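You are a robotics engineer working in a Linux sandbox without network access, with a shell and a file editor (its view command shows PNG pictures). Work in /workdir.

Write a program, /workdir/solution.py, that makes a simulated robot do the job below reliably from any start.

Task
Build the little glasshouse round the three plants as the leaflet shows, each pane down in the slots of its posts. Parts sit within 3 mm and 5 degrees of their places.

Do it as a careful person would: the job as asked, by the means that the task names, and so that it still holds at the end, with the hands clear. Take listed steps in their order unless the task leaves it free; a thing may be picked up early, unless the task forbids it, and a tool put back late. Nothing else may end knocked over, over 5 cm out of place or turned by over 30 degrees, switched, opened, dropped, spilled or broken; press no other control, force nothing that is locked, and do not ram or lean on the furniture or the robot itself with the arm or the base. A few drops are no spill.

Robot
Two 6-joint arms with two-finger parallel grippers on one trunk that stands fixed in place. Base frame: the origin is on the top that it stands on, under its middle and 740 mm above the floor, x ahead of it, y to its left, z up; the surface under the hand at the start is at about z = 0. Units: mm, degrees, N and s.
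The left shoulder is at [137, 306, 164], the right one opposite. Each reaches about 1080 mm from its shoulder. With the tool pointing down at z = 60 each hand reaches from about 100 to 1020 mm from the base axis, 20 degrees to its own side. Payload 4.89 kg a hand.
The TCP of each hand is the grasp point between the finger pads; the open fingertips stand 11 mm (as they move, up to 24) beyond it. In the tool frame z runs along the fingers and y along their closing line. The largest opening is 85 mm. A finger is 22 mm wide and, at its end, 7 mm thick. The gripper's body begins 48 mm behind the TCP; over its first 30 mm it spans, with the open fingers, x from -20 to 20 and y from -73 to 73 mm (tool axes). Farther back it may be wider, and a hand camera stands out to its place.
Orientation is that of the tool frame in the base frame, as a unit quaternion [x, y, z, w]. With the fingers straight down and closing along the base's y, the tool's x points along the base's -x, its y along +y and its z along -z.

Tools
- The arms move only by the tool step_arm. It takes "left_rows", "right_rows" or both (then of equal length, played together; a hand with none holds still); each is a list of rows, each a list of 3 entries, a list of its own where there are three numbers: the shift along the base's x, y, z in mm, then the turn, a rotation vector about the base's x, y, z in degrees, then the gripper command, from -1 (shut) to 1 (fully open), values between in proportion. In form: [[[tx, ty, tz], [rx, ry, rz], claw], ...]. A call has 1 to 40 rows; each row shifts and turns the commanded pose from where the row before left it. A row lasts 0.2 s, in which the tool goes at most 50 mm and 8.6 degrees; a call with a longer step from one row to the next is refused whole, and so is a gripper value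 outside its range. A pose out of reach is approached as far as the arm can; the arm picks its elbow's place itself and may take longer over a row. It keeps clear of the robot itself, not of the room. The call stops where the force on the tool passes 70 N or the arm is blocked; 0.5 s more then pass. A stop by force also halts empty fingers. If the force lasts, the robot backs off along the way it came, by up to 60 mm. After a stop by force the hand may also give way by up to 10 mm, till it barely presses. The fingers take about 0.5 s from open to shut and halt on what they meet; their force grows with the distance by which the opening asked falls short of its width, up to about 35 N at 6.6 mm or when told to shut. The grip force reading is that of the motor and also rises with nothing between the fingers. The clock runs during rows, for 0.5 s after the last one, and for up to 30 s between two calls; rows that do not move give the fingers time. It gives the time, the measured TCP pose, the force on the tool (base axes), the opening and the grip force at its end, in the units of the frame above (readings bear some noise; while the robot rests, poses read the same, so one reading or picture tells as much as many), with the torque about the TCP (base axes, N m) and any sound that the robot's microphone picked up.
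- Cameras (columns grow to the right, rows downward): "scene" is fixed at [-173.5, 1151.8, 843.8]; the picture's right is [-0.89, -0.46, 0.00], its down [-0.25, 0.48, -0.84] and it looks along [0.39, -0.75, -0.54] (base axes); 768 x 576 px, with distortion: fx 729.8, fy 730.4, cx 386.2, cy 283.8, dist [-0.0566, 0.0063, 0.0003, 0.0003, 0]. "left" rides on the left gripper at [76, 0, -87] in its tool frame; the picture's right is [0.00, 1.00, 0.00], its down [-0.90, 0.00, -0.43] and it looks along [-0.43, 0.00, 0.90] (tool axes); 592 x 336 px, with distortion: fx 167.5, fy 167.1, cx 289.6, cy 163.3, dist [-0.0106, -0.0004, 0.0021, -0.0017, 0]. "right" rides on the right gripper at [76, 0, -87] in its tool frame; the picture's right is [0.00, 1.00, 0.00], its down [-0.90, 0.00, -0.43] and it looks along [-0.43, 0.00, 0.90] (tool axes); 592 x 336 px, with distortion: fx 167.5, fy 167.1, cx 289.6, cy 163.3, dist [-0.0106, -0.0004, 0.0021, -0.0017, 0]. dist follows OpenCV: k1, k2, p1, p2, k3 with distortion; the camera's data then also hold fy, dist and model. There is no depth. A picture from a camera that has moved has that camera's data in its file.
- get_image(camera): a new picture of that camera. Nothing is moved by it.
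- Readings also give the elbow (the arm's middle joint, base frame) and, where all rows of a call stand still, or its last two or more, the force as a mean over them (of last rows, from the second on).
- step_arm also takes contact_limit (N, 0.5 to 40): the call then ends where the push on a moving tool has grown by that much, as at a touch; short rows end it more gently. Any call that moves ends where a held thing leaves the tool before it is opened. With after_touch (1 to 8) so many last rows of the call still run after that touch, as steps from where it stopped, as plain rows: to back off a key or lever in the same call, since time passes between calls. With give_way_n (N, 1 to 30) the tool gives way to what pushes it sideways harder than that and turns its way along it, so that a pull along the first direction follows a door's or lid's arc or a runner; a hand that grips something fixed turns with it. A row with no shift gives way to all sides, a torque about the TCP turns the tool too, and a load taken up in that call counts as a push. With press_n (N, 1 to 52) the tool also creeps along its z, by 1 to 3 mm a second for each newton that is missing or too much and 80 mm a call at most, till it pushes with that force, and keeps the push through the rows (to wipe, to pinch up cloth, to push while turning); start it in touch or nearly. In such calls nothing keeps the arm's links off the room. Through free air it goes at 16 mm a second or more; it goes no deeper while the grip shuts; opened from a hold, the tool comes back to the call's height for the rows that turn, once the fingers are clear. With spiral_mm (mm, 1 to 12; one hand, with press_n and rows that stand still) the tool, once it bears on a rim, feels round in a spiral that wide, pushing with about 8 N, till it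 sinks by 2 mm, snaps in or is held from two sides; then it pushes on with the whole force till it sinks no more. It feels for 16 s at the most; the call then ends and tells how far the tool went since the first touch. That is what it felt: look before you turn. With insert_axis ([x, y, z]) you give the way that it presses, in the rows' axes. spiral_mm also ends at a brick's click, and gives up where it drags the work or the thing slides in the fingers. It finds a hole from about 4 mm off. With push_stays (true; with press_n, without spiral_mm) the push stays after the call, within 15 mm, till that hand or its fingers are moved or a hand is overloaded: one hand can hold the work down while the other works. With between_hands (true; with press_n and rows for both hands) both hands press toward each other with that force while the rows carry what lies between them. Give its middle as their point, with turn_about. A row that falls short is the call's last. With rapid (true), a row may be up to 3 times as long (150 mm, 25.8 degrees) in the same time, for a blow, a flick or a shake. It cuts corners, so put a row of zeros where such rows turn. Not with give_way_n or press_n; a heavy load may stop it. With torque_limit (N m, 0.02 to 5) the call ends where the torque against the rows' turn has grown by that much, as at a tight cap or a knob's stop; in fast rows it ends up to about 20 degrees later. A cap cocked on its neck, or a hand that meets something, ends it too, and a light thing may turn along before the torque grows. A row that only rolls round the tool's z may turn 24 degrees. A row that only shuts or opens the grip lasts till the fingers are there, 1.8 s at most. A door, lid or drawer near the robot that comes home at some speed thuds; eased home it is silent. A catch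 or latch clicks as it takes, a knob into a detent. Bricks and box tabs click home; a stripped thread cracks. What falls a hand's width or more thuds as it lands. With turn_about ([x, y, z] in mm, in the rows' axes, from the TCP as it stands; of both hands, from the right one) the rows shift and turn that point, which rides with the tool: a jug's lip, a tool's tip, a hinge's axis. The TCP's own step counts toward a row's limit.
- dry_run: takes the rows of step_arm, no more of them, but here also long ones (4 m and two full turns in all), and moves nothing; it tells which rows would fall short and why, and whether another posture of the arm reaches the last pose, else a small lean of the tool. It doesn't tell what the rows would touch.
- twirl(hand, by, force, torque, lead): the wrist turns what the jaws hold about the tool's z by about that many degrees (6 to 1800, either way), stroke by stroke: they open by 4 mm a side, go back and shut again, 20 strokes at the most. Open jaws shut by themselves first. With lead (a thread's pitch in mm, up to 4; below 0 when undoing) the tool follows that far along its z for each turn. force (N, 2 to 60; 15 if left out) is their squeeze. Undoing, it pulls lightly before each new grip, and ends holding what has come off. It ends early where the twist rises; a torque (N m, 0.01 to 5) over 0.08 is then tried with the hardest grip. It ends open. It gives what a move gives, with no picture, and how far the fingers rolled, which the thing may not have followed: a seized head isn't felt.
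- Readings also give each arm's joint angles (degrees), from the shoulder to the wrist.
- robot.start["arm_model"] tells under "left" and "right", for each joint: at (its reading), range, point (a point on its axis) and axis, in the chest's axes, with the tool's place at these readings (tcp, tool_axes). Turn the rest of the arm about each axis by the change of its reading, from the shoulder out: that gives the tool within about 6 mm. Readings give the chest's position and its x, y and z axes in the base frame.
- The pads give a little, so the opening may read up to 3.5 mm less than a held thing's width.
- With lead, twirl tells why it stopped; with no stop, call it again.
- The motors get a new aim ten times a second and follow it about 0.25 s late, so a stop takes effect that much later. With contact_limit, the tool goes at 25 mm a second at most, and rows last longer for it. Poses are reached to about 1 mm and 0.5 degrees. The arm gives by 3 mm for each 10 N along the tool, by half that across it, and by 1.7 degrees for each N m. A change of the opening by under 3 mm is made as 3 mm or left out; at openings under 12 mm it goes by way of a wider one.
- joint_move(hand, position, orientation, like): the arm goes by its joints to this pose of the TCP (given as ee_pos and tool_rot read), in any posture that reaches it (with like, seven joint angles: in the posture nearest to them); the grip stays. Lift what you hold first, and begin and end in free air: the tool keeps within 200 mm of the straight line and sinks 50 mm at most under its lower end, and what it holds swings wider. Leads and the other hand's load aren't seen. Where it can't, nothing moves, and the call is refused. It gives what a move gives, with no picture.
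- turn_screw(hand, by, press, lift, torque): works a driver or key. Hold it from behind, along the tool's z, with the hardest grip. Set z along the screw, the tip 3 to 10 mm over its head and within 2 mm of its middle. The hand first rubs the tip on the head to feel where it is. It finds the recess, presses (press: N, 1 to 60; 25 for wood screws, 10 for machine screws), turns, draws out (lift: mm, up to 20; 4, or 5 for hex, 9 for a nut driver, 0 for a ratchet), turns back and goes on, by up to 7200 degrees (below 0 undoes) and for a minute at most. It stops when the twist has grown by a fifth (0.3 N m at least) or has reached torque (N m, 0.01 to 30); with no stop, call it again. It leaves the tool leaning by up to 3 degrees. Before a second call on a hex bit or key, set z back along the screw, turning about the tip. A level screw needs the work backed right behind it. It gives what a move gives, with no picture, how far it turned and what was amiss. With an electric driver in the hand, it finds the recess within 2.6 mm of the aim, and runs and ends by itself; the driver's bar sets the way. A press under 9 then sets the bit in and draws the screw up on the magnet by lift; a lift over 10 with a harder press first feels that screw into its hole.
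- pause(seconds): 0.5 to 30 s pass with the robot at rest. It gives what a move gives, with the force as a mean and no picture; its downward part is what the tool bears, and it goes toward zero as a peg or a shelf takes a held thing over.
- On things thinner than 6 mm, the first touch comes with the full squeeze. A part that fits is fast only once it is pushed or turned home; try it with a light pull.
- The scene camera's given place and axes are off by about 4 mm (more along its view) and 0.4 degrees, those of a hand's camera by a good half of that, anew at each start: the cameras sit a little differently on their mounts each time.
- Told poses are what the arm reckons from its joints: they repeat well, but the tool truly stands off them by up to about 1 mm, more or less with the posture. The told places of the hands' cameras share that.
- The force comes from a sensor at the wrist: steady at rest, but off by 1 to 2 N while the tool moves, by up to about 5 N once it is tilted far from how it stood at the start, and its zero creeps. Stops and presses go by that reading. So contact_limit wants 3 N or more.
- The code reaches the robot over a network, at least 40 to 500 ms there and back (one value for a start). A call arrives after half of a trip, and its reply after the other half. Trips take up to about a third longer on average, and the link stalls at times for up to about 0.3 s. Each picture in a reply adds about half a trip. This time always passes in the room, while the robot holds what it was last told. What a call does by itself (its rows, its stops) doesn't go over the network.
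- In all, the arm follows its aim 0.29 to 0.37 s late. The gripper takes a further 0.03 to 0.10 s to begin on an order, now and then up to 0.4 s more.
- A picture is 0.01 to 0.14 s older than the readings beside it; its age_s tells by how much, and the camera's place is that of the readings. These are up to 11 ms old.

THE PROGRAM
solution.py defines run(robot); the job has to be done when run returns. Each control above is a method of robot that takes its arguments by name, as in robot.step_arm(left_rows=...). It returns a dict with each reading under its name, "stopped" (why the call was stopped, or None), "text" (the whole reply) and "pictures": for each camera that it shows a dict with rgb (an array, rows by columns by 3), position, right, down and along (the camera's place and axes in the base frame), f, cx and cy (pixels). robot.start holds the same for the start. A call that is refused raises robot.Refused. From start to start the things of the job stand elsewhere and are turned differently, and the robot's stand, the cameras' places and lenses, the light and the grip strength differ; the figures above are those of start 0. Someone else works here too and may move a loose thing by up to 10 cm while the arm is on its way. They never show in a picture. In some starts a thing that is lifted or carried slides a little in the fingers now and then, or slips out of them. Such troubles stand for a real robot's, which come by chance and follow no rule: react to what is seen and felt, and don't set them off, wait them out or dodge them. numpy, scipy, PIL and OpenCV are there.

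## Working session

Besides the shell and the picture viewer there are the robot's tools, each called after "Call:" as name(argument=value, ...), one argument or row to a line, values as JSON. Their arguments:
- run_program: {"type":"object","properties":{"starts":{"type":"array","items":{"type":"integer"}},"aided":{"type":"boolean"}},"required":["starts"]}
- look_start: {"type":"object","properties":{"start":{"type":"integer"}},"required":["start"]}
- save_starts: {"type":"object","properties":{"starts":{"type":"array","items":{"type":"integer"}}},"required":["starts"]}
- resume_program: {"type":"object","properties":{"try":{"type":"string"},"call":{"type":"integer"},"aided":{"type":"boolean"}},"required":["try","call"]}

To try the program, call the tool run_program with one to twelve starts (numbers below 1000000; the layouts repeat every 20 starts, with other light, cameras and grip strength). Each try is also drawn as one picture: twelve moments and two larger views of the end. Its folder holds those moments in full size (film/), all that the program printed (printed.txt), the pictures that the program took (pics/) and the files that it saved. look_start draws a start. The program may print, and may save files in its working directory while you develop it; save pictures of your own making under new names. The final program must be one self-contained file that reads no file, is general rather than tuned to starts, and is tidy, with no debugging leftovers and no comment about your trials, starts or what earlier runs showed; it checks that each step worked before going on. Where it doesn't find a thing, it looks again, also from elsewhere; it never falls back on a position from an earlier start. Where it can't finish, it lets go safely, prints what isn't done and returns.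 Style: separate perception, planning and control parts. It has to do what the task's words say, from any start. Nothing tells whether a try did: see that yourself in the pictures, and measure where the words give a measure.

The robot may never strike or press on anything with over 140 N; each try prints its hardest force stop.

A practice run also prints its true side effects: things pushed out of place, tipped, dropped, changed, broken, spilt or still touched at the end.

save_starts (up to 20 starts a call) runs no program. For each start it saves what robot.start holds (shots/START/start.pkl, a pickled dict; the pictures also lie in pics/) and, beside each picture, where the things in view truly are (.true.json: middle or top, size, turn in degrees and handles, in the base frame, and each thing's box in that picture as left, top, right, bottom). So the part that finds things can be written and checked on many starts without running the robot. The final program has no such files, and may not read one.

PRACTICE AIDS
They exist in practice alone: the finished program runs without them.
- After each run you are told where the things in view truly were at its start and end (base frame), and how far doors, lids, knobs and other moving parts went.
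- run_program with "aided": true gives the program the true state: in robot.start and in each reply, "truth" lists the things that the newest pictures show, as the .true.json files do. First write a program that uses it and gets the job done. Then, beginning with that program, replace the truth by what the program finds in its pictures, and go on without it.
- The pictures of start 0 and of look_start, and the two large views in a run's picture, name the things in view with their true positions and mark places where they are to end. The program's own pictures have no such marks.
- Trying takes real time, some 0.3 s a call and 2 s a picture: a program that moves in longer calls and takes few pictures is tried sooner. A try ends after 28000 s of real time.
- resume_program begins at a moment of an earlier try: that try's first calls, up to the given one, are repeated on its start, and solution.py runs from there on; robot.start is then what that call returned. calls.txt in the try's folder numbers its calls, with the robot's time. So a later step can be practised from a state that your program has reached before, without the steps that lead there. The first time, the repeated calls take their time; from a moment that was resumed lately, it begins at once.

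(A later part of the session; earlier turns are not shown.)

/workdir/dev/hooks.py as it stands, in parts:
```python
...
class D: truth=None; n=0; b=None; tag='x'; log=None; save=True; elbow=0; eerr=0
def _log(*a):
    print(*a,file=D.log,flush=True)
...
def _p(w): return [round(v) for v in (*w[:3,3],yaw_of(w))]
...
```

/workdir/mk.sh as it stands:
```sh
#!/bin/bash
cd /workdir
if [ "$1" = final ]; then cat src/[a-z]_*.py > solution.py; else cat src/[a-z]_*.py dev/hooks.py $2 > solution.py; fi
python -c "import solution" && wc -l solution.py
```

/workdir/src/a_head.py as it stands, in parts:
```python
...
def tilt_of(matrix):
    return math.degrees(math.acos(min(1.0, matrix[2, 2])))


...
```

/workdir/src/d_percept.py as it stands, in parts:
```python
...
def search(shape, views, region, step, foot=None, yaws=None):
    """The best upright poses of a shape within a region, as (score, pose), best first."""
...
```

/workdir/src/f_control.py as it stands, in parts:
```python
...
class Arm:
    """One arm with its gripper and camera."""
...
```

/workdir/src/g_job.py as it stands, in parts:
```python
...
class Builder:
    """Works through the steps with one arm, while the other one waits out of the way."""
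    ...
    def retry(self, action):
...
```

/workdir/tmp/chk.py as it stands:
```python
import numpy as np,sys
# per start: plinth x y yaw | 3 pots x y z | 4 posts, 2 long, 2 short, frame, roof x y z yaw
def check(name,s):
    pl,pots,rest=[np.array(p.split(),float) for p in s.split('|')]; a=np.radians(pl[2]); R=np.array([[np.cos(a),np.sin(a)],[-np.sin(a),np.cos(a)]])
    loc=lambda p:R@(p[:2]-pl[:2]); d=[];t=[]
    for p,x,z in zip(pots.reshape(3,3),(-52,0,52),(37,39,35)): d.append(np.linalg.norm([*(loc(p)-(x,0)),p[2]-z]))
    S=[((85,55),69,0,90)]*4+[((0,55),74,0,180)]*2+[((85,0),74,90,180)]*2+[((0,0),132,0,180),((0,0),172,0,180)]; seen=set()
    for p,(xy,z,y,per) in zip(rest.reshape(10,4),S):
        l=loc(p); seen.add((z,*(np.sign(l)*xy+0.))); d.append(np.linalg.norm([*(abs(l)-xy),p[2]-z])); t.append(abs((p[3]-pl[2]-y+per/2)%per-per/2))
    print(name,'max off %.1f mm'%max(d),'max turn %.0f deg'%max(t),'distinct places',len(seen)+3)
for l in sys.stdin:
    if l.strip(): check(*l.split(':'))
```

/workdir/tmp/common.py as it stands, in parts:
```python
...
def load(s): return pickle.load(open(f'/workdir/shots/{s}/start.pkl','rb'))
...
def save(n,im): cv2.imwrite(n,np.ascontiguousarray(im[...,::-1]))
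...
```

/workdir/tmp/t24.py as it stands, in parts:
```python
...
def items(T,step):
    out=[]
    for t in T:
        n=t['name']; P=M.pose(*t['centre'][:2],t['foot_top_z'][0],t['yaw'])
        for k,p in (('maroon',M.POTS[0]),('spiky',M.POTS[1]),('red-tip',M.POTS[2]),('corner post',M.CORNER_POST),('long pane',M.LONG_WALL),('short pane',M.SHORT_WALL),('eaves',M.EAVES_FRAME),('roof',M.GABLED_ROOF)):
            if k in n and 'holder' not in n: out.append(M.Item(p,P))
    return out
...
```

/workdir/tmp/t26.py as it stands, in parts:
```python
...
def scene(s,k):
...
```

Call:
run_program(
  starts=[120,121,122,123,124,125,126,127,128,129],
  aided=false,
)

```text
start 120: the program ran to its end; ended at 776 s after 451 calls; force stops 0; side effects: none; picture: runs/035_start120/film.png
truly, at the start (base frame, mm): slate plinth middle [213.0, 101.0, 12.0], turned -67.0 degrees; small maroon houseleek middle [422.0, 75.0, 31.0], turned -149.0 degrees; small spiky haworthia middle [516.0, 135.0, 33.0], turned -52.0 degrees; small red-tipped echeveria middle [492.0, 219.0, 29.0], turned -31.0 degrees; corner post middle [498.0, 451.0, 70.0], turned -90.0 degrees; corner post middle [499.0, 401.0, 70.0], turned -90.0 degrees; corner post middle [499.0, 351.0, 70.0], turned -90.0 degrees; corner post middle [499.0, 301.0, 70.0], turned -90.0 degrees; long pane middle [423.0, 369.0, 56.0], turned -93.0 degrees; long pane middle [383.0, 371.0, 56.0], turned -93.0 degrees; short pane middle [343.0, 373.0, 56.0], turned -93.0 degrees; short pane middle [303.0, 375.0, 56.0], turned -93.0 degrees; eaves frame middle [248.0, -245.0, 8.0], turned 46.0 degrees; gabled roof middle [496.0, -188.0, 39.0], turned -94.0 degrees; glasshouse leaflet middle [687.0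, 1.0, 133.0], turned -90.0 degrees; corner post holder middle [499.0, 376.0, 11.0], turned -90.0 degrees
truly, at the end (base frame, mm): slate plinth middle [213.0, 101.0, 12.0], turned -67.0 degrees; small maroon houseleek middle [192.0, 150.0, 37.0], turned 175.0 degrees; small spiky haworthia middle [212.0, 101.0, 39.0], turned -29.0 degrees; small red-tipped echeveria middle [233.0, 53.0, 35.0], turned 172.0 degrees; corner post middle [195.0, 1.0, 69.0], turned -157.0 degrees; corner post middle [230.0, 201.0, 69.0], turned -67.0 degrees; corner post middle [296.0, 45.0, 69.0], turned -156.0 degrees; corner post middle [129.0, 157.0, 69.0], turned -67.0 degrees; long pane middle [162.0, 79.0, 74.0], turned 113.0 degrees; long pane middle [263.0, 123.0, 74.0], turned 113.0 degrees; short pane middle [246.0, 23.0, 74.0], turned -157.0 degrees; short pane middle [180.0, 178.0, 74.0], turned -157.0 degrees; eaves frame middle [212.0, 101.0, 132.0], turned 113.0 degrees; gabled roof middle [213.0, 101.0, 172.0], turned -67.0 degrees; pane holder middle [363.0, 372.0, 11.0], turned -93.0 degrees
Setback: the white pot has moved.
The glasshouse is built.

start 121: the program ran to its end; ended at 669 s after 436 calls; force stops 0; side effects: none; picture: runs/035_start121/film.png
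truly, at the start (base frame, mm): slate plinth middle [296.0, -24.0, 12.0], turned -93.0 degrees; small maroon houseleek middle [129.0, -116.0, 31.0], turned -170.0 degrees; small spiky haworthia middle [464.0, -59.0, 33.0], turned -179.0 degrees; small red-tipped echeveria middle [580.0, 98.0, 29.0], turned -131.0 degrees; corner post middle [475.0, 235.0, 70.0], turned -90.0 degrees; corner post middle [475.0, 185.0, 70.0], turned -90.0 degrees; corner post middle [475.0, 135.0, 70.0], turned -90.0 degrees; corner post middle [476.0, 85.0, 70.0], turned -90.0 degrees; long pane middle [366.0, 245.0, 56.0], turned -74.0 degrees; long pane middle [328.0, 234.0, 56.0], turned -74.0 degrees; short pane middle [289.0, 223.0, 56.0], turned -74.0 degrees; short pane middle [251.0, 212.0, 56.0], turned -74.0 degrees; eaves frame middle [234.0, -320.0, 8.0], turned -111.0 degrees; gabled roof middle [442.0, -307.0, 39.0], turned -87.0 degrees; glasshouse leaflet middle [631.0, -184.0, 133.0], turned -90.0 degrees; corner post holder middle [475.0, 160.0, 11.0], turned -90.0 degrees
truly, at the end (base frame, mm): slate plinth middle [297.0, -24.0, 12.0], turned -93.0 degrees; small maroon houseleek middle [299.0, 28.0, 37.0], turned -60.0 degrees; small spiky haworthia middle [297.0, -24.0, 39.0], turned 98.0 degrees; small red-tipped echeveria middle [293.0, -77.0, 35.0], turned -134.0 degrees; corner post middle [357.0, 58.0, 69.0], turned -93.0 degrees; corner post middle [346.0, -113.0, 69.0], turned -4.0 degrees; corner post middle [246.0, 63.0, 69.0], turned -4.0 degrees; corner post middle [237.0, -106.0, 69.0], turned -3.0 degrees; long pane middle [352.0, -28.0, 74.0], turned -93.0 degrees; long pane middle [241.0, -21.0, 74.0], turned -93.0 degrees; short pane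 middle [301.0, 60.0, 74.0], turned -3.0 degrees; short pane middle [291.0, -110.0, 74.0], turned -3.0 degrees; eaves frame middle [297.0, -25.0, 132.0], turned -93.0 degrees; gabled roof middle [297.0, -24.0, 172.0], turned -93.0 degrees; corner post holder middle [475.0, 160.0, 11.0], turned -90.0 degrees; pane holder middle [309.0, 229.0, 11.0], turned -74.0 degrees
The glasshouse is built.

start 122: the program ran to its end; ended at 687 s after 438 calls; force stops 0; side effects: none; picture: runs/035_start122/film.png
truly, at the start (base frame, mm): slate plinth middle [347.0, 50.0, 12.0], turned -90.0 degrees; small spiky haworthia middle [470.0, -18.0, 33.0], turned 131.0 degrees; small red-tipped echeveria middle [530.0, 419.0, 29.0], turned -133.0 degrees; corner post middle [477.0, 342.0, 70.0], turned -95.0 degrees; corner post middle [473.0, 292.0, 70.0], turned -95.0 degrees; corner post middle [469.0, 242.0, 70.0], turned -95.0 degrees; corner post middle [465.0, 192.0, 70.0], turned -95.0 degrees; long pane middle [362.0, 275.0, 56.0], turned -122.0 degrees; long pane middle [328.0, 296.0, 56.0], turned -122.0 degrees; short pane middle [294.0, 317.0, 56.0], turned -122.0 degrees; short pane middle [261.0, 338.0, 56.0], turned -122.0 degrees; eaves frame middle [173.0, -186.0, 8.0], turned 147.0 degrees; gabled roof middle [476.0, -309.0, 39.0], turned -83.0 degrees; potted olive haworthia middle [732.0, 570.0, 41.0], turned -95.0 degrees; potted ball-shaped echeveria middle [717.0, 475.0, 42.0], turned -88.0 degrees; glasshouse leaflet middle [664.0, 61.0, 133.0], turned -91.0 degrees
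truly, at the end (base frame, mm): slate plinth middle [347.0, 50.0, 12.0], turned -90.0 degrees; small maroon houseleek middle [347.0, 101.0, 37.0], turned -116.0 degrees; small spiky haworthia middle [347.0, 50.0, 39.0], turned 41.0 degrees; small red-tipped echeveria middle [347.0, -1.0, 35.0], turned -113.0 degrees; corner post middle [402.0, 135.0, 69.0], turned -90.0 degrees; corner post middle [402.0, -35.0, 69.0], turned -180.0 degrees; corner post middle [292.0, 135.0, 69.0], turned 0.0 degrees; corner post middle [292.0, -35.0, 69.0], turned 1.0 degrees; long pane middle [291.0, 50.0, 74.0], turned 90.0 degrees; long pane middle [401.0, 50.0, 74.0], turned 90.0 degrees; short pane middle [347.0, 135.0, 74.0], turned -180.0 degrees; short pane middle [347.0, -36.0, 74.0], turned -180.0 degrees; eaves frame middle [347.0, 50.0, 132.0], turned 90.0 degrees; gabled roof middle [347.0, 49.0, 172.0], turned -90.0 degrees; glasshouse leaflet middle [664.0, 61.0, 133.0], turned -91.0 degrees; pane holder middle [331.0, 294.0, 11.0], turned -122.0 degrees
Setback: the short pane has moved.
The glasshouse is built.

start 123: the program ran to its end; ended at 702 s after 446 calls; force stops 0; side effects: none; picture: runs/035_start123/film.png
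truly, at the start (base frame, mm): slate plinth middle [351.0, 5.0, 12.0], turned -94.0 degrees; small maroon houseleek middle [507.0, 30.0, 31.0], turned -84.0 degrees; small spiky haworthia middle [620.0, 227.0, 33.0], turned -61.0 degrees; small red-tipped echeveria middle [527.0, -55.0, 29.0], turned -1.0 degrees; corner post middle [437.0, 377.0, 70.0], turned -80.0 degrees; corner post middle [445.0, 327.0, 70.0], turned -80.0 degrees; corner post middle [454.0, 278.0, 70.0], turned -80.0 degrees; corner post middle [462.0, 229.0, 70.0], turned -80.0 degrees; long pane middle [338.0, 216.0, 56.0], turned -118.0 degrees; long pane middle [303.0, 235.0, 56.0], turned -118.0 degrees; short pane middle [268.0, 254.0, 56.0], turned -118.0 degrees; short pane middle [232.0, 273.0, 56.0], turned -118.0 degrees; eaves frame middle [257.0, -241.0, 8.0], turned 170.0 degrees; gabled roof middle [496.0, -254.0, 39.0], turned -91.0 degrees; potted ball-shaped echeveria middle [717.0, 425.0, 42.0], turned -88.0 degrees; potted yellow-green haworthia middle [732.0, 330.0, 39.0], turned -81.0 degrees
truly, at the end (base frame, mm): slate plinth middle [351.0, 5.0, 12.0], turned -94.0 degrees; small maroon houseleek middle [355.0, 56.0, 37.0], turned 95.0 degrees; small spiky haworthia middle [350.0, 4.0, 39.0], turned -100.0 degrees; small red-tipped echeveria middle [347.0, -47.0, 35.0], turned -83.0 degrees; corner post middle [290.0, -77.0, 69.0], turned 176.0 degrees; corner post middle [400.0, -84.0, 69.0], turned -3.0 degrees; corner post middle [302.0, 93.0, 69.0], turned -4.0 degrees; corner post middle [412.0, 85.0, 69.0], turned -95.0 degrees; long pane middle [295.0, 7.0, 74.0], turned 86.0 degrees; long pane middle [405.0, 1.0, 74.0], turned 86.0 degrees; short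 pane middle [345.0, -81.0, 74.0], turned 176.0 degrees; short pane middle [356.0, 89.0, 74.0], turned 176.0 degrees; eaves frame middle [351.0, 4.0, 132.0], turned 86.0 degrees; gabled roof middle [350.0, 4.0, 172.0], turned -94.0 degrees; glasshouse leaflet middle [686.0, -80.0, 133.0], turned -90.0 degrees; pane holder middle [295.0, 239.0, 11.0], turned -118.0 degrees
The glasshouse is built.

start 124: the program ran to its end; ended at 754 s after 460 calls; force stops 0; side effects: none; picture: runs/035_start124/film.png
truly, at the start (base frame, mm): slate plinth middle [274.0, -60.0, 12.0], turned -124.0 degrees; small maroon houseleek middle [454.0, -130.0, 31.0], turned 105.0 degrees; small spiky haworthia middle [489.0, -6.0, 33.0], turned -77.0 degrees; small red-tipped echeveria middle [469.0, 95.0, 29.0], turned 71.0 degrees; corner post middle [505.0, 353.0, 70.0], turned -91.0 degrees; corner post middle [505.0, 303.0, 70.0], turned -91.0 degrees; corner post middle [504.0, 253.0, 70.0], turned -91.0 degrees; corner post middle [504.0, 203.0, 70.0], turned -91.0 degrees; long pane middle [349.0, 287.0, 56.0], turned -65.0 degrees; long pane middle [312.0, 270.0, 56.0], turned -65.0 degrees; short pane middle [276.0, 253.0, 56.0], turned -65.0 degrees; short pane middle [240.0, 236.0, 56.0], turned -65.0 degrees; eaves frame middle [260.0, -330.0, 8.0], turned 138.0 degrees; gabled roof middle [498.0, -292.0, 39.0], turned -86.0 degrees; glasshouse leaflet middle [683.0, -173.0, 133.0], turned -90.0 degrees; corner post holder middle [505.0, 278.0, 11.0], turned -91.0 degrees
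truly, at the end (base frame, mm): slate plinth middle [274.0, -60.0, 12.0], turned -124.0 degrees; small maroon houseleek middle [304.0, -16.0, 37.0], turned -8.0 degrees; small spiky haworthia middle [274.0, -60.0, 39.0], turned -132.0 degrees; small red-tipped echeveria middle [246.0, -102.0, 35.0], turned -92.0 degrees; corner post middle [276.0, 42.0, 69.0], turned -123.0 degrees; corner post middle [367.0, -19.0, 69.0], turned 146.0 degrees; corner post middle [273.0, -161.0, 69.0], turned -34.0 degrees; corner post middle [181.0, -100.0, 69.0], turned -34.0 degrees; long pane middle [229.0, -29.0, 74.0], turned -124.0 degrees; long pane middle [320.0, -90.0, 74.0], turned -124.0 degrees; short pane middle [227.0, -131.0, 74.0], turned -34.0 degrees; short pane middle [322.0, 12.0, 74.0], turned -34.0 degrees; eaves frame middle [275.0, -59.0, 132.0], turned 56.0 degrees; gabled roof middle [274.0, -59.0, 172.0], turned -123.0 degrees
Setback: the white pot has moved.
The glasshouse is built.

start 125: the program ran to its end; ended at 922 s after 456 calls; force stops 0; side effects: none; picture: runs/035_start125/film.png
truly, at the start (base frame, mm): slate plinth middle [235.0, 95.0, 12.0], turned 42.0 degrees; small maroon houseleek middle [501.0, 99.0, 31.0], turned -2.0 degrees; small spiky haworthia middle [461.0, 204.0, 33.0], turned -82.0 degrees; small red-tipped echeveria middle [610.0, 271.0, 29.0], turned 8.0 degrees; corner post middle [497.0, 425.0, 70.0], turned -90.0 degrees; corner post middle [497.0, 375.0, 70.0], turned -90.0 degrees; corner post middle [497.0, 325.0, 70.0], turned -90.0 degrees; corner post middle [497.0, 275.0, 70.0], turned -90.0 degrees; long pane middle [442.0, 352.0, 56.0], turned -90.0 degrees; long pane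 middle [402.0, 352.0, 56.0], turned -90.0 degrees; short pane middle [362.0, 352.0, 56.0], turned -90.0 degrees; short pane middle [322.0, 352.0, 56.0], turned -90.0 degrees; eaves frame middle [184.0, -183.0, 8.0], turned 155.0 degrees; gabled roof middle [502.0, -157.0, 39.0], turned -91.0 degrees; pane holder middle [380.0, 352.0, 11.0], turned -90.0 degrees; glasshouse leaflet middle [685.0, 19.0, 133.0], turned -90.0 degrees
truly, at the end (base frame, mm): slate plinth middle [235.0, 95.0, 12.0], turned 42.0 degrees; small maroon houseleek middle [197.0, 61.0, 37.0], turned -109.0 degrees; small spiky haworthia middle [236.0, 96.0, 39.0], turned -129.0 degrees; small red-tipped echeveria middle [274.0, 129.0, 35.0], turned 141.0 degrees; corner post middle [261.0, 193.0, 69.0], turned -138.0 degrees; corner post middle [335.0, 111.0, 69.0], turned 132.0 degrees; corner post middle [135.0, 79.0, 69.0], turned 133.0 degrees; corner post middle [209.0, -3.0, 69.0], turned -48.0 degrees; long pane middle [273.0, 54.0, 74.0], turned -138.0 degrees; long pane middle [198.0, 136.0, 74.0], turned -138.0 degrees; short pane middle [297.0, 152.0, 74.0], turned 132.0 degrees; short pane middle [173.0, 37.0, 74.0], turned 132.0 degrees; eaves frame middle [235.0, 95.0, 132.0], turned -138.0 degrees; gabled roof middle [235.0, 95.0, 172.0], turned 42.0 degrees; pane holder middle [383.0, 352.0, 11.0], turned -90.0 degrees; corner post holder middle [497.0, 350.0, 11.0], turned -90.0 degrees
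The glasshouse is built.

start 126: the program ran to its end; ended at 1207 s after 665 calls; force stops 0; side effects: none; picture: runs/035_start126/film.png
truly, at the start (base frame, mm): slate plinth middle [369.0, 21.0, 12.0], turned -97.0 degrees; small maroon houseleek middle [523.0, -96.0, 31.0], turned -1.0 degrees; small spiky haworthia middle [181.0, -24.0, 33.0], turned -64.0 degrees; small red-tipped echeveria middle [529.0, 62.0, 29.0], turned -14.0 degrees; corner post middle [550.0, 337.0, 70.0], turned -89.0 degrees; corner post middle [550.0, 287.0, 70.0], turned -89.0 degrees; corner post middle [551.0, 237.0, 70.0], turned -89.0 degrees; corner post middle [552.0, 187.0, 70.0], turned -89.0 degrees; long pane middle [386.0, 276.0, 56.0], turned -77.0 degrees; long pane middle [347.0, 267.0, 56.0], turned -77.0 degrees; short pane middle [308.0, 258.0, 56.0], turned -77.0 degrees; short pane middle [269.0, 248.0, 56.0], turned -77.0 degrees; eaves frame middle [291.0, -263.0, 8.0], turned -162.0 degrees; gabled roof middle [498.0, -271.0, 39.0], turned -91.0 degrees; glasshouse leaflet middle [686.0, -80.0, 133.0], turned -90.0 degrees; potted ball-shaped echeveria middle [717.0, 425.0, 42.0], turned -88.0 degrees
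truly, at the end (base frame, mm): slate plinth middle [369.0, 21.0, 12.0], turned -97.0 degrees; small maroon houseleek middle [376.0, 72.0, 37.0], turned 167.0 degrees; small spiky haworthia middle [368.0, 21.0, 39.0], turned -122.0 degrees; small red-tipped echeveria middle [362.0, -30.0, 35.0], turned -101.0 degrees; corner post middle [434.0, 99.0, 69.0], turned -97.0 degrees; corner post middle [304.0, -57.0, 69.0], turned 173.0 degrees; corner post middle [413.0, -70.0, 69.0], turned -97.0 degrees; corner post middle [325.0, 112.0, 69.0], turned -98.0 degrees; long pane middle [314.0, 27.0, 74.0], turned -98.0 degrees; long pane middle [424.0, 14.0, 74.0], turned -97.0 degrees; short pane middle [359.0, -64.0, 74.0], turned -7.0 degrees; short pane middle [380.0, 104.0, 74.0], turned -7.0 degrees; eaves frame middle [369.0, 21.0, 132.0], turned 83.0 degrees; gabled roof middle [369.0, 21.0, 172.0], turned -97.0 degrees; glasshouse leaflet middle [686.0, -80.0, 133.0], turned -90.0 degrees; pane holder middle [332.0, 263.0, 11.0], turned -77.0 degrees
Setback: a part has slipped out of the fingers.
Setback: a part has slipped out of the fingers.
Setback: a part has slipped out of the fingers.
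Setback: a part has slipped out of the fingers.
Setback: a part has slipped out of the fingers.
The glasshouse is built.

start 127: the program ran to its end; ended at 814 s after 447 calls; force stops 0; side effects: none; picture: runs/035_start127/film.png
truly, at the start (base frame, mm): slate plinth middle [239.0, 46.0, 12.0], turned 6.0 degrees; small maroon houseleek middle [557.0, 188.0, 31.0], turned 130.0 degrees; small spiky haworthia middle [511.0, 355.0, 33.0], turned 109.0 degrees; small red-tipped echeveria middle [445.0, 3.0, 29.0], turned -23.0 degrees; corner post middle [481.0, 273.0, 70.0], turned -92.0 degrees; corner post middle [479.0, 223.0, 70.0], turned -92.0 degrees; corner post middle [477.0, 173.0, 70.0], turned -92.0 degrees; corner post middle [475.0, 123.0, 70.0], turned -92.0 degrees; long pane middle [409.0, 260.0, 56.0], turned -94.0 degrees; long pane middle [370.0, 263.0, 56.0], turned -94.0 degrees; short pane middle [330.0, 266.0, 56.0], turned -94.0 degrees; short pane middle [290.0, 269.0, 56.0], turned -94.0 degrees; eaves frame middle [171.0, -222.0, 8.0], turned 173.0 degrees; gabled roof middle [486.0, -165.0, 39.0], turned -105.0 degrees; glasshouse leaflet middle [686.0, -80.0, 133.0], turned -90.0 degrees; potted ball-shaped echeveria middle [717.0, 425.0, 42.0], turned -88.0 degrees
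truly, at the end (base frame, mm): slate plinth middle [239.0, 46.0, 12.0], turned 6.0 degrees; small maroon houseleek middle [187.0, 39.0, 37.0], turned -53.0 degrees; small spiky haworthia middle [239.0, 45.0, 39.0], turned -115.0 degrees; small red-tipped echeveria middle [291.0, 52.0, 35.0], turned -117.0 degrees; corner post middle [148.0, 91.0, 69.0], turned -174.0 degrees; corner post middle [329.0, 0.0, 69.0], turned -84.0 degrees; corner post middle [160.0, -18.0, 69.0], turned -84.0 degrees; corner post middle [317.0, 109.0, 69.0], turned -173.0 degrees; long pane middle [245.0, -9.0, 74.0], turned 7.0 degrees; long pane middle [233.0, 99.0, 74.0], turned -174.0 degrees; short pane middle [154.0, 36.0, 74.0], turned -83.0 degrees; short pane middle [323.0, 55.0, 74.0], turned 97.0 degrees; eaves frame middle [239.0, 45.0, 132.0], turned -174.0 degrees; gabled roof middle [239.0, 45.0, 172.0], turned 6.0 degrees; pane holder middle [349.0, 265.0, 11.0], turned -94.0 degrees; corner post holder middle [479.0, 198.0, 11.0], turned -92.0 degrees
The glasshouse is built.

start 128: the program ran to its end; ended at 754 s after 433 calls; force stops 0; side effects: none; picture: runs/035_start128/film.png
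truly, at the start (base frame, mm): slate plinth middle [273.0, 70.0, 12.0], turned -98.0 degrees; small maroon houseleek middle [491.0, -47.0, 31.0], turned 5.0 degrees; small spiky haworthia middle [446.0, 73.0, 33.0], turned -163.0 degrees; small red-tipped echeveria middle [416.0, -9.0, 29.0], turned -78.0 degrees; corner post middle [494.0, 395.0, 70.0], turned -83.0 degrees; corner post middle [500.0, 345.0, 70.0], turned -83.0 degrees; corner post middle [506.0, 295.0, 70.0], turned -83.0 degrees; corner post middle [512.0, 246.0, 70.0], turned -83.0 degrees; long pane middle [371.0, 317.0, 56.0], turned -79.0 degrees; long pane middle [332.0, 309.0, 56.0], turned -79.0 degrees; short pane middle [293.0, 301.0, 56.0], turned -79.0 degrees; short pane middle [253.0, 294.0, 56.0], turned -79.0 degrees; eaves frame middle [132.0, -197.0, 8.0], turned -57.0 degrees; gabled roof middle [428.0, -204.0, 39.0], turned -70.0 degrees; corner post holder middle [503.0, 320.0, 11.0], turned -83.0 degrees; glasshouse leaflet middle [636.0, -30.0, 133.0], turned -90.0 degrees
truly, at the end (base frame, mm): slate plinth middle [273.0, 70.0, 12.0], turned -98.0 degrees; small maroon houseleek middle [280.0, 120.0, 37.0], turned 76.0 degrees; small spiky haworthia middle [273.0, 70.0, 39.0], turned -172.0 degrees; small red-tipped echeveria middle [265.0, 18.0, 35.0], turned -136.0 degrees; corner post middle [206.0, -7.0, 69.0], turned 171.0 degrees; corner post middle [231.0, 162.0, 69.0], turned -8.0 degrees; corner post middle [315.0, -22.0, 69.0], turned -8.0 degrees; corner post middle [340.0, 146.0, 69.0], turned -8.0 degrees; long pane middle [327.0, 62.0, 74.0], turned -98.0 degrees; long pane middle [218.0, 78.0, 74.0], turned -98.0 degrees; short pane middle [260.0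, -14.0, 74.0], turned -8.0 degrees; short pane middle [286.0, 153.0, 74.0], turned -8.0 degrees; eaves frame middle [273.0, 70.0, 132.0], turned -98.0 degrees; gabled roof middle [272.0, 70.0, 172.0], turned -98.0 degrees; pane holder middle [313.0, 305.0, 11.0], turned -79.0 degrees; glasshouse leaflet middle [636.0, -30.0, 133.0], turned -90.0 degrees
The glasshouse is built.

start 129: the program ran to its end; ended at 728 s after 450 calls; force stops 0; side effects: none; picture: runs/035_start129/film.png
truly, at the start (base frame, mm): slate plinth middle [252.0, -41.0, 12.0], turned -90.0 degrees; small maroon houseleek middle [429.0, -118.0, 31.0], turned 23.0 degrees; small spiky haworthia middle [466.0, -50.0, 33.0], turned 178.0 degrees; small red-tipped echeveria middle [495.0, 243.0, 29.0], turned 102.0 degrees; corner post middle [379.0, 199.0, 70.0], turned -75.0 degrees; corner post middle [392.0, 151.0, 70.0], turned -75.0 degrees; corner post middle [405.0, 103.0, 70.0], turned -75.0 degrees; corner post middle [418.0, 55.0, 70.0], turned -75.0 degrees; long pane middle [305.0, 213.0, 56.0], turned -87.0 degrees; long pane middle [266.0, 211.0, 56.0], turned -87.0 degrees; short pane middle [226.0, 209.0, 56.0], turned -87.0 degrees; short pane middle [186.0, 207.0, 56.0], turned -87.0 degrees; eaves frame middle [228.0, -273.0, 8.0], turned 79.0 degrees; gabled roof middle [445.0, -306.0, 39.0], turned -86.0 degrees; glasshouse leaflet middle [636.0, -130.0, 133.0], turned -90.0 degrees; potted ball-shaped echeveria middle [667.0, 375.0, 42.0], turned -88.0 degrees
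truly, at the end (base frame, mm): slate plinth middle [252.0, -41.0, 12.0], turned -90.0 degrees; small maroon houseleek middle [252.0, 11.0, 37.0], turned -136.0 degrees; small spiky haworthia middle [253.0, -42.0, 39.0], turned 68.0 degrees; small red-tipped echeveria middle [252.0, -93.0, 35.0], turned 32.0 degrees; corner post middle [308.0, 44.0, 69.0], turned -90.0 degrees; corner post middle [197.0, -126.0, 69.0], turned 0.0 degrees; corner post middle [198.0, 44.0, 69.0], turned 0.0 degrees; corner post middle [307.0, -126.0, 69.0], turned 0.0 degrees; long pane middle [197.0, -41.0, 74.0], turned -90.0 degrees; long pane middle [307.0, -41.0, 74.0], turned -90.0 degrees; short pane middle [253.0, 44.0, 74.0], turned 0.0 degrees; short pane middle [252.0, -125.0, 74.0], turned 0.0 degrees; eaves frame middle [253.0, -40.0, 132.0], turned -90.0 degrees; gabled roof middle [253.0, -41.0, 172.0], turned -90.0 degrees; corner post holder middle [399.0, 127.0, 11.0], turned -75.0 degrees; pane holder middle [259.0, 210.0, 11.0], turned -87.0 degrees
The glasshouse is built.
```

```bash
cd /workdir; cmp solution.py tmp/solution_v3.py && echo same; python tmp/chk.py <<'EOF'
120:213 101 -67|192 150 37 212 101 39 233 53 35|195 1 69 -157 230 201 69 -67 296 45 69 -156 129 157 69 -67 162 79 74 113 263 123 74 113 246 23 74 -157 180 178 74 -157 212 101 132 113 213 101 172 -67
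121:297 -24 -93|299 28 37 297 -24 39 293 -77 35|357 58 69 -93 346 -113 69 -4 246 63 69 -4 237 -106 69 -3 352 -28 74 -93 241 -21 74 -93 301 60 74 -3 291 -110 74 -3 297 -25 132 -93 297 -24 172 -93
122:347 50 -90|347 101 37 347 50 39 347 -1 35|402 135 69 -90 402 -35 69 -180 292 135 69 0 292 -35 69 1 291 50 74 90 401 50 74 90 347 135 74 -180 347 -36 74 -180 347 50 132 90 347 49 172 -90
123:351 5 -94|355 56 37 350 4 39 347 -47 35|290 -77 69 176 400 -84 69 -3 302 93 69 -4 412 85 69 -95 295 7 74 86 405 1 74 86 345 -81 74 176 356 89 74 176 351 4 132 86 350 4 172 -94
124:274 -60 -124|304 -16 37 274 -60 39 246 -102 35|276 42 69 -123 367 -19 69 146 273 -161 69 -34 181 -100 69 -34 229 -29 74 -124 320 -90 74 -124 227 -131 74 -34 322 12 74 -34 275 -59 132 56 274 -59 172 -123
125:235 95 42|197 61 37 236 96 39 274 129 35|261 193 69 -138 335 111 69 132 135 79 69 133 209 -3 69 -48 273 54 74 -138 198 136 74 -138 297 152 74 132 173 37 74 132 235 95 132 -138 235 95 172 42
126:369 21 -97|376 72 37 368 21 39 362 -30 35|434 99 69 -97 304 -57 69 173 413 -70 69 -97 325 112 69 -98 314 27 74 -98 424 14 74 -97 359 -64 74 -7 380 104 74 -7 369 21 132 83 369 21 172 -97
127:239 46 6|187 39 37 239 45 39 291 52 35|148 91 69 -174 329 0 69 -84 160 -18 69 -84 317 109 69 -173 245 -9 74 7 233 99 74 -174 154 36 74 -83 323 55 74 97 239 45 132 -174 239 45 172 6
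128:273 70 -98|280 120 37 273 70 39 265 18 35|206 -7 69 171 231 162 69 -8 315 -22 69 -8 340 146 69 -8 327 62 74 -98 218 78 74 -98 260 -14 74 -8 286 153 74 -8 273 70 132 -98 272 70 172 -98
129:252 -41 -90|252 11 37 253 -42 39 252 -93 35|308 44 69 -90 197 -126 69 0 198 44 69 0 307 -126 69 0 197 -41 74 -90 307 -41 74 -90 253 44 74 0 252 -125 74 0 253 -40 132 -90 253 -41 172 -90
EOF
ls runs/035_start126/film; ls runs/035_start126/pics | grep png | wc -l; head -c 600 runs/035_start126/pics/$(ls runs/035_start126/pics | grep json | tail -1)
```

```text
same
120 max off 1.3 mm max turn 1 deg distinct places 13
121 max off 1.9 mm max turn 1 deg distinct places 13
122 max off 1.0 mm max turn 1 deg distinct places 13
123 max off 2.2 mm max turn 1 deg distinct places 13
124 max off 1.6 mm max turn 1 deg distinct places 13
125 max off 1.6 mm max turn 1 deg distinct places 13
126 max off 1.5 mm max turn 1 deg distinct places 13
127 max off 1.7 mm max turn 1 deg distinct places 13
128 max off 1.7 mm max turn 1 deg distinct places 13
129 max off 1.4 mm max turn 0 deg distinct places 13
00_0s.png
01_48s.png
02_91s.png
03_137s.png
04_195s.png
05_280s.png
06_390s.png
07_543s.png
08_753s.png
09_881s.png
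10_1031s.png
11_1207s.png
118
{"position": [372.5, 57.1, 382.7], "right": [0.9921, -0.125, 0.0026], "down": [-0.114, -0.8959, 0.4293], "along": [-0.0514, -0.4262, -0.9031], "f": 167.5, "cx": 289.6, "cy": 163.3, "fy": 167.1, "dist": [-0.0106, -0.0004, 0.0021, -0.0017, 0], "model": "radial", "age_s": 0.053}
```

View /workdir/runs/035_start126/film.png

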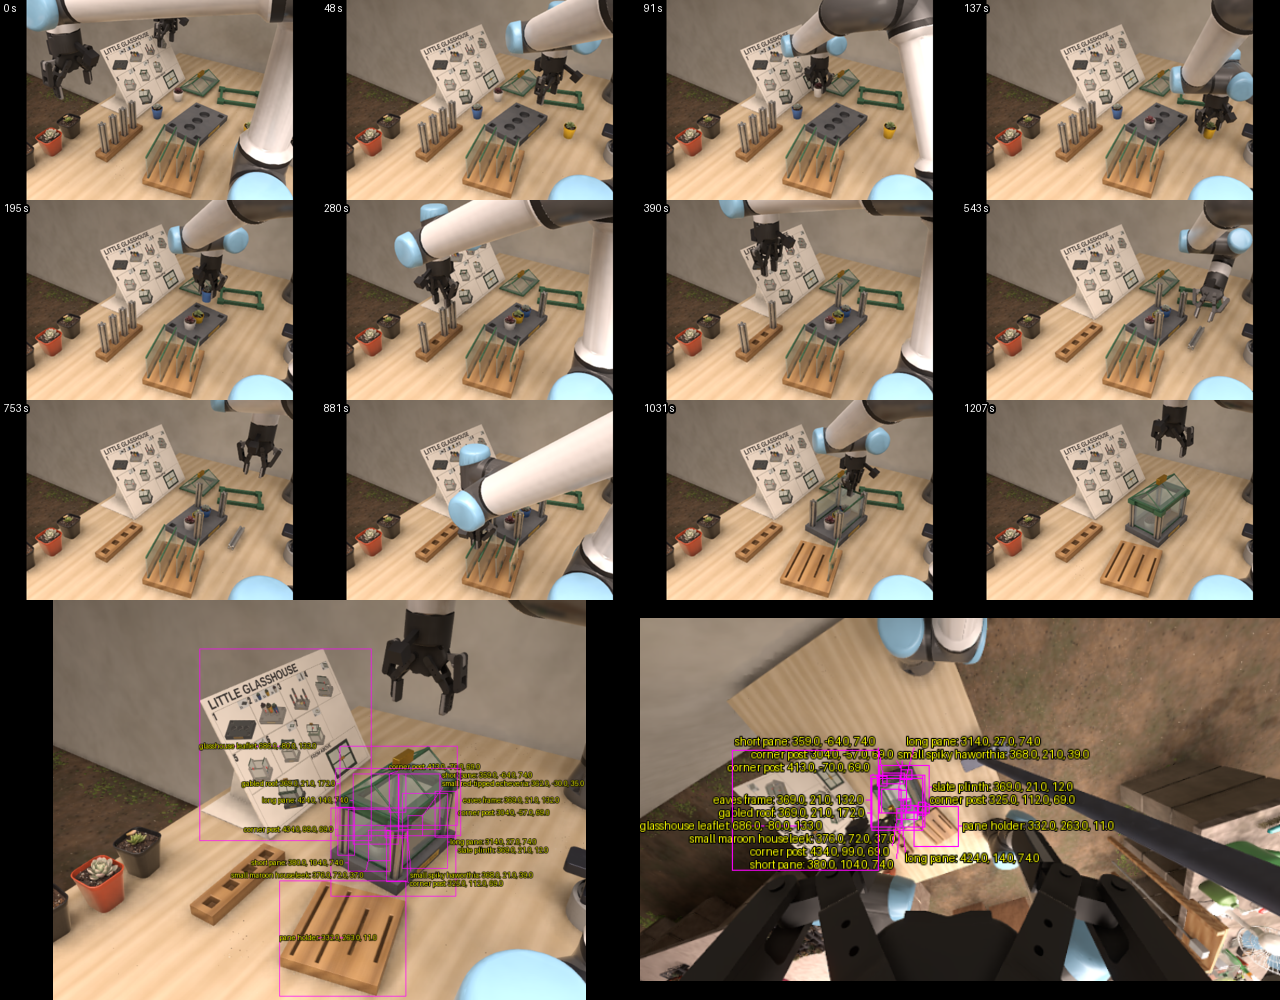

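```bash
cd /workdir; python - <<'EOF'
import json,glob,re
d='runs/035_start126'
calls={int(l.split()[0]):l.split()[1:] for l in open(d+'/calls.txt')}
for f in sorted(glob.glob(d+'/pics/*_left.json')):
    j=json.load(open(f)); n=int(re.search(r'(\d+)_left',f)[1])
    if 170<n<470: print(n,j['position'],j['along'])
print([(k,v[0]) for k,v in calls.items() if 380<float(v[0])<860 and v[2]=='get_image'])
EOF
```

```text
174 [332.1, 26.1, 303.9] [0.4253, -0.0501, -0.9036]
177 [550.8, 314.5, 351.2] [0.0004, -0.4337, -0.9011]
181 [549.2, 313.3, 254.7] [0.0037, -0.427, -0.9042]
200 [416.9, 280.7, 386.2] [0.4387, -0.0017, -0.8987]
203 [253.8, 280.1, 403.4] [0.177, 0.0007, -0.9842]
205 [243.4, 10.5, 402.9] [0.1829, -0.0008, -0.9831]
207 [223.0, -259.4, 403.7] [0.1828, -0.0006, -0.9832]
209 [397.3, -259.1, 386.6] [0.4327, -0.0032, -0.9015]
211 [417.3, 11.4, 386.2] [0.4321, -0.0038, -0.9018]
215 [396.2, 216.3, 351.7] [0.4236, 0.0673, -0.9034]
218 [395.4, 222.1, 247.6] [0.4312, 0.0386, -0.9015]
233 [337.1, -60.2, 233.4] [0.4283, -0.0516, -0.9022]
246 [332.3, 26.3, 303.6] [0.427, -0.0484, -0.9029]
249 [474.9, 188.4, 351.1] [0.4298, -0.0004, -0.9029]
253 [475.1, 186.2, 255.3] [0.4296, 0.0166, -0.9029]
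268 [248.7, 122.2, 233.5] [0.4273, -0.0521, -0.9026]
281 [332.2, 26.2, 303.3] [0.4281, -0.0522, -0.9022]
284 [472.9, 338.5, 352.1] [0.4309, 0.0013, -0.9025]
287 [472.3, 335.8, 255.0] [0.431, 0.0152, -0.9023]
306 [442.4, 330.8, 416.6] [0.4281, -0.0035, -0.9038]
308 [277.9, 330.3, 432.9] [0.1864, 0.0045, -0.9824]
310 [268.8, 60.4, 433.4] [0.1768, -0.0007, -0.9843]
312 [247.7, -209.7, 432.7] [0.1833, -0.0013, -0.9831]
314 [423.9, -208.2, 417.5] [0.428, -0.0039, -0.9038]
317 [442.9, 59.7, 416.3] [0.43, 0.0009, -0.9028]
320 [491.3, 426.3, 351.5] [-0.1201, -0.4155, -0.9016]
339 [208.3, 50.7, 351.7] [-0.002, -0.431, -0.9024]
358 [417.8, 280.7, 386.3] [0.4284, -0.0023, -0.9036]
360 [252.8, 280.5, 403.8] [0.1834, -0.0028, -0.983]
362 [243.5, 9.8, 403.4] [0.1773, 0.0035, -0.9842]
364 [222.9, -259.5, 403.1] [0.1846, -0.0005, -0.9829]
366 [398.0, -259.2, 386.6] [0.43, -0.0037, -0.9028]
368 [417.8, 11.3, 386.5] [0.4292, -0.0044, -0.9031]
371 [176.8, 36.0, 351.5] [0.2995, -0.3155, -0.9005]
375 [177.3, 35.6, 248.3] [0.2916, -0.3109, -0.9046]
393 [442.7, 329.5, 416.2] [0.4295, 0.0057, -0.903]
395 [277.7, 331.1, 433.1] [0.1854, -0.0027, -0.9826]
398 [268.4, 60.4, 433.3] [0.1786, 0.0017, -0.9839]
400 [247.8, -210.0, 433.1] [0.1786, -0.0032, -0.9839]
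402 [422.8, -209.3, 416.3] [0.4338, 0.0011, -0.9011]
404 [442.9, 60.8, 417.3] [0.432, -0.0025, -0.9019]
413 [113.3, 78.9, 352.0] [0.3255, -0.2775, -0.9039]
430 [418.0, 279.6, 386.9] [0.4293, 0.0041, -0.9032]
432 [253.2, 281.0, 402.9] [0.1811, -0.0054, -0.9835]
434 [242.3, 11.0, 402.8] [0.1867, -0.0023, -0.9824]
436 [223.3, -259.8, 403.4] [0.1812, 0.0024, -0.9835]
438 [398.5, -259.6, 386.7] [0.4331, -0.0013, -0.9013]
440 [416.4, 11.0, 386.1] [0.4324, -0.0013, -0.9017]
444 [117.6, 144.6, 351.7] [0.3444, -0.2546, -0.9036]
463 [208.2, 51.2, 350.7] [-0.0006, -0.4365, -0.8997]
[(211, '383.7'), (214, '388.1'), (217, '392.2'), (231, '415.5'), (243, '435.7'), (246, '440.7'), (249, '444.8'), (267, '471.5'), (269, '474.2'), (271, '477.3'), (273, '480.4'), (275, '483.2'), (277, '486.3'), (280, '500.4'), (298, '537.8'), (315, '574.1'), (317, '576.8'), (319, '579.8'), (321, '582.9'), (323, '585.6'), (325, '588.7'), (328, '600.5'), (331, '604.4'), (349, '633.1'), (351, '635.8'), (353, '638.9'), (355, '642.0'), (357, '644.8'), (359, '647.9'), (368, '663.1'), (384, '690.8'), (386, '693.5'), (388, '696.6'), (390, '699.6'), (392, '702.3'), (394, '705.4'), (397, '718.1'), (415, '755.1'), (433, '793.2'), (436, '797.3'), (450, '820.5'), (459, '832.5'), (473, '855.6')]
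```

```bash
cd /workdir; python - <<'EOF'
from PIL import Image
d='runs/035_start126/pics/'
ns=[215,320,339,371,413,444]
W=Image.new('RGB',(592*3,336*2))
for k,n in enumerate(ns): W.paste(Image.open(d+'%03d_left.png'%n),(592*(k%3),336*(k//3)))
W.save('tmp/s126.png')
EOF
sed -n 296,316p runs/035_start126/calls.txt | tr '\n' ';'; echo; sed -n 329,349p runs/035_start126/calls.txt | tr '\n' ';'; echo;  sed -n 366,384p runs/035_start126/calls.txt | tr '\n' ';'; echo; sed -n 395,434p runs/035_start126/calls.txt | tr '\n' ';'
```

```text
296 536.1 s step_arm;297 537.4 s step_arm;298 537.8 s get_image;299 539.9 s step_arm;300 543.3 s step_arm;301 544.5 s step_arm;302 545.6 s step_arm;303 546.8 s step_arm;304 548.0 s step_arm;305 551.4 s step_arm;306 552.7 s step_arm;307 554.5 s step_arm;308 559.7 s step_arm;309 562.7 s step_arm;310 564.1 s step_arm;311 565.9 s step_arm;312 567.2 s step_arm;313 572.4 s step_arm;314 573.8 s step_arm;315 574.1 s get_image;316 576.4 s step_arm;
329 602.1 s step_arm;330 604.1 s step_arm;331 604.4 s get_image;332 605.8 s step_arm;333 607.0 s step_arm;334 608.1 s step_arm;335 609.3 s step_arm;336 612.7 s step_arm;337 613.9 s step_arm;338 615.0 s step_arm;339 616.2 s step_arm;340 617.4 s step_arm;341 619.0 s step_arm;342 620.7 s step_arm;343 622.4 s step_arm;344 623.7 s step_arm;345 625.5 s step_arm;346 627.1 s step_arm;347 631.2 s step_arm;348 632.8 s step_arm;349 633.1 s get_image;
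366 658.8 s dry_run;367 662.8 s step_arm;368 663.1 s get_image;369 665.0 s step_arm;370 667.4 s step_arm;371 668.6 s step_arm;372 669.8 s step_arm;373 670.9 s step_arm;374 672.1 s step_arm;375 675.5 s step_arm;376 676.9 s step_arm;377 678.6 s step_arm;378 680.2 s step_arm;379 681.6 s step_arm;380 683.4 s step_arm;381 684.7 s step_arm;382 689.1 s step_arm;383 690.5 s step_arm;384 690.8 s get_image;
395 714.2 s dry_run;396 717.7 s step_arm;397 718.1 s get_image;398 720.2 s step_arm;399 722.6 s step_arm;400 723.8 s step_arm;401 725.0 s step_arm;402 726.1 s step_arm;403 727.3 s step_arm;404 730.9 s step_arm;405 732.2 s step_arm;406 734.0 s step_arm;407 739.6 s step_arm;408 742.2 s step_arm;409 746.7 s step_arm;410 748.1 s step_arm;411 749.8 s step_arm;412 750.4 s dry_run;413 753.2 s step_arm;414 754.8 s step_arm;415 755.1 s get_image;416 757.3 s step_arm;417 760.7 s step_arm;418 761.8 s step_arm;419 763.0 s step_arm;420 764.2 s step_arm;421 765.4 s step_arm;422 768.7 s step_arm;423 770.1 s step_arm;424 771.9 s step_arm;425 777.0 s step_arm;426 780.4 s step_arm;427 785.1 s step_arm;428 786.4 s step_arm;429 788.2 s step_arm;430 788.5 s dry_run;431 791.3 s step_arm;432 792.9 s step_arm;433 793.2 s get_image;434 795.0 s step_arm;
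```

View /workdir/tmp/s126.png

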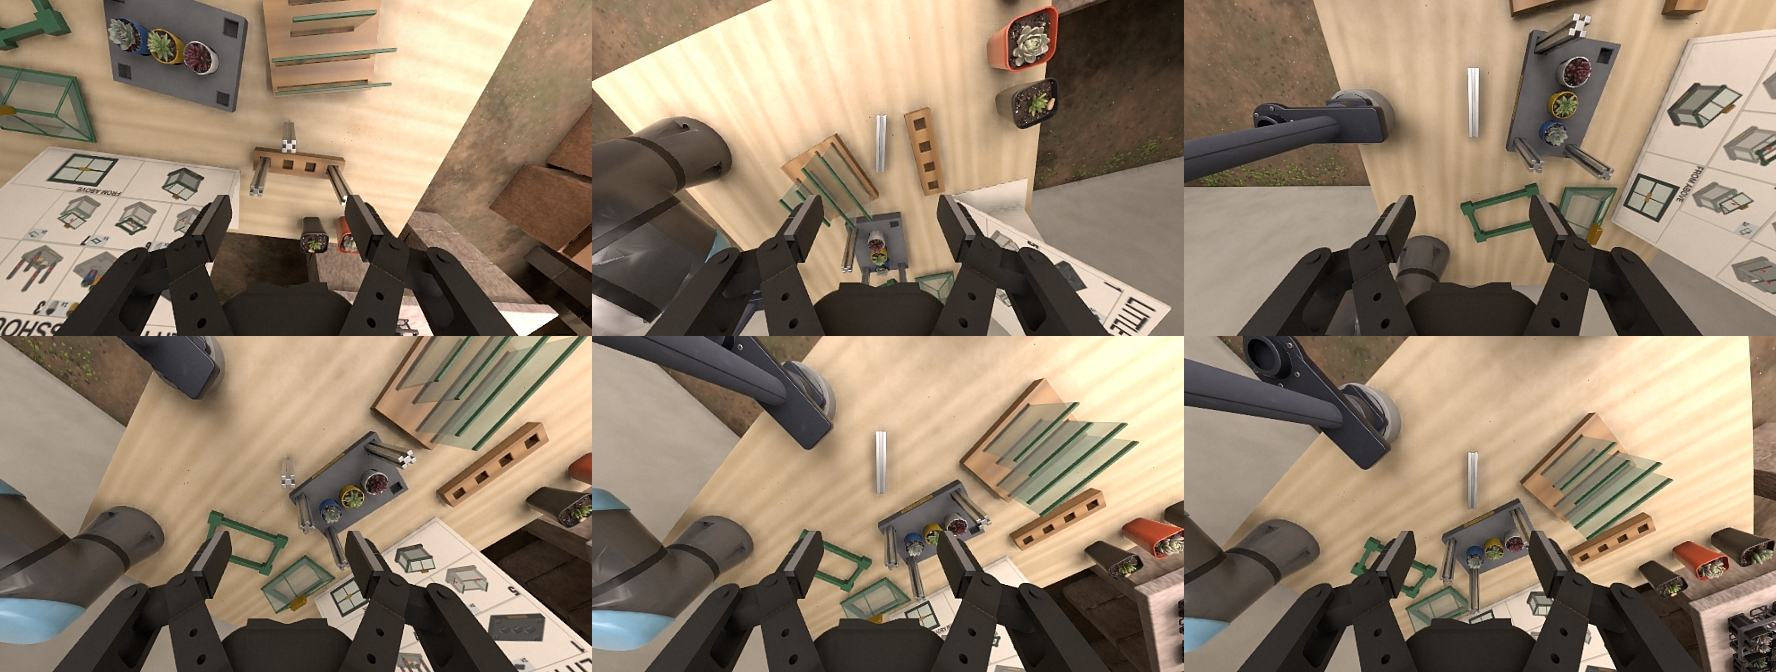

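```bash
cd /workdir; cat > dev/grip.py <<'EOF'

# logs the grip readings after every move with a load; stops after the posts
_play=Arm._play
def _pl(arm,rows,**k):
    r=_play(arm,rows,**k); b=D.b
    if b.load is not None or r:
        R=arm.reading; n=arm.name
        _log('      G',_p(arm.pose),'lean %.0f'%tilt_of(arm.pose),'gap',arm.gap,'grip',R[n+'_gripper_force'],'F',R[n+'_wrist_force'],'M',R[n+'_moment'],'SLIP' if r and 'left the tool' in r else '')
    return r
Arm._play=_pl
def _build(b):
    b.retry(b.clear_the_way); b.retry(b.survey)
    while len(b.scene.steps)>6: b.retry(b.do_step)
Builder.build=_build
D.save=False
EOF
./mk.sh dev dev/grip.py
```

```text
1738 solution.py
```

Call:
run_program(
  starts=[126],
  aided=true,
)

```text
start 126: the program ran to its end; ended at 431 s after 239 calls; force stops 0; side effects: none; picture: runs/036_start126/film.png
truly, at the start (base frame, mm): slate plinth middle [369.0, 21.0, 12.0], turned -97.0 degrees; small maroon houseleek middle [523.0, -96.0, 31.0], turned -1.0 degrees; small spiky haworthia middle [181.0, -24.0, 33.0], turned -64.0 degrees; small red-tipped echeveria middle [529.0, 62.0, 29.0], turned -14.0 degrees; corner post middle [550.0, 337.0, 70.0], turned -89.0 degrees; corner post middle [550.0, 287.0, 70.0], turned -89.0 degrees; corner post middle [551.0, 237.0, 70.0], turned -89.0 degrees; corner post middle [552.0, 187.0, 70.0], turned -89.0 degrees; long pane middle [386.0, 276.0, 56.0], turned -77.0 degrees; long pane middle [347.0, 267.0, 56.0], turned -77.0 degrees; short pane middle [308.0, 258.0, 56.0], turned -77.0 degrees; short pane middle [269.0, 248.0, 56.0], turned -77.0 degrees; eaves frame middle [291.0, -263.0, 8.0], turned -162.0 degrees; gabled roof middle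 [498.0, -271.0, 39.0], turned -91.0 degrees; glasshouse leaflet middle [686.0, -80.0, 133.0], turned -90.0 degrees; potted ball-shaped echeveria middle [717.0, 425.0, 42.0], turned -88.0 degrees
truly, at the end (base frame, mm): slate plinth middle [369.0, 21.0, 12.0], turned -97.0 degrees; small maroon houseleek middle [377.0, 73.0, 37.0], turned 172.0 degrees; small spiky haworthia middle [369.0, 22.0, 39.0], turned -125.0 degrees; small red-tipped echeveria middle [362.0, -31.0, 35.0], turned -102.0 degrees; corner post middle [434.0, 99.0, 69.0], turned -97.0 degrees; corner post middle [304.0, -56.0, 69.0], turned 173.0 degrees; corner post middle [325.0, 112.0, 69.0], turned -7.0 degrees; corner post middle [413.0, -70.0, 69.0], turned -7.0 degrees; long pane middle [386.0, 276.0, 56.0], turned -77.0 degrees; long pane middle [347.0, 267.0, 56.0], turned -77.0 degrees; short pane middle [308.0, 258.0, 56.0], turned -77.0 degrees; short pane middle [269.0, 248.0, 56.0], turned -77.0 degrees; eaves frame middle [291.0, -263.0, 8.0], turned -162.0 degrees; gabled roof middle [498.0, -271.0, 39.0], turned -91.0 degrees; glasshouse leaflet middle [686.0, -80.0, 133.0], turned -90.0 degrees; pane holder middle [326.0, 262.0, 11.0], turned -77.0 degrees
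The glasshouse is built.
```

```bash
cd /workdir; grep -c SLIP runs/036_start126/log.txt; grep -A14 "STEP 4" runs/036_start126/log.txt | grep ' G ' | cut -c1-130 | head -6; ./mk.sh final; cmp solution.py tmp/solution_v3.py && echo restored
```

```text
0
      G [552, 188, 133, -89] lean 0 gap 20.1 grip 24.4 F [-0.1, -0.2, -0.7] M [0.03, 0.03, 0.0] 
      G [413, -70, 265, -7] lean 1 gap 20.1 grip 24.3 F [0.1, -0.1, -0.4] M [0.02, 0.06, 0.0] 
      G [413, -69, 147, -7] lean 1 gap 20.1 grip 24.1 F [0.1, -0.7, 0.3] M [0.1, 0.06, 0.0] 
      G [413, -70, 146, -7] lean 0 gap 20.1 grip 24.0 F [-0.3, 0.0, 0.8] M [0.01, 0.0, 0.02] 
      G [413, -70, 147, -7] lean 0 gap 20.1 grip 24.8 F [0.1, 0.0, 0.5] M [0.01, 0.08, 0.01] 
      G [413, -70, 146, -7] lean 0 gap 20.1 grip 25.2 F [0.2, -0.3, 0.3] M [0.05, 0.07, 0.01] 
1629 solution.py
restored
```

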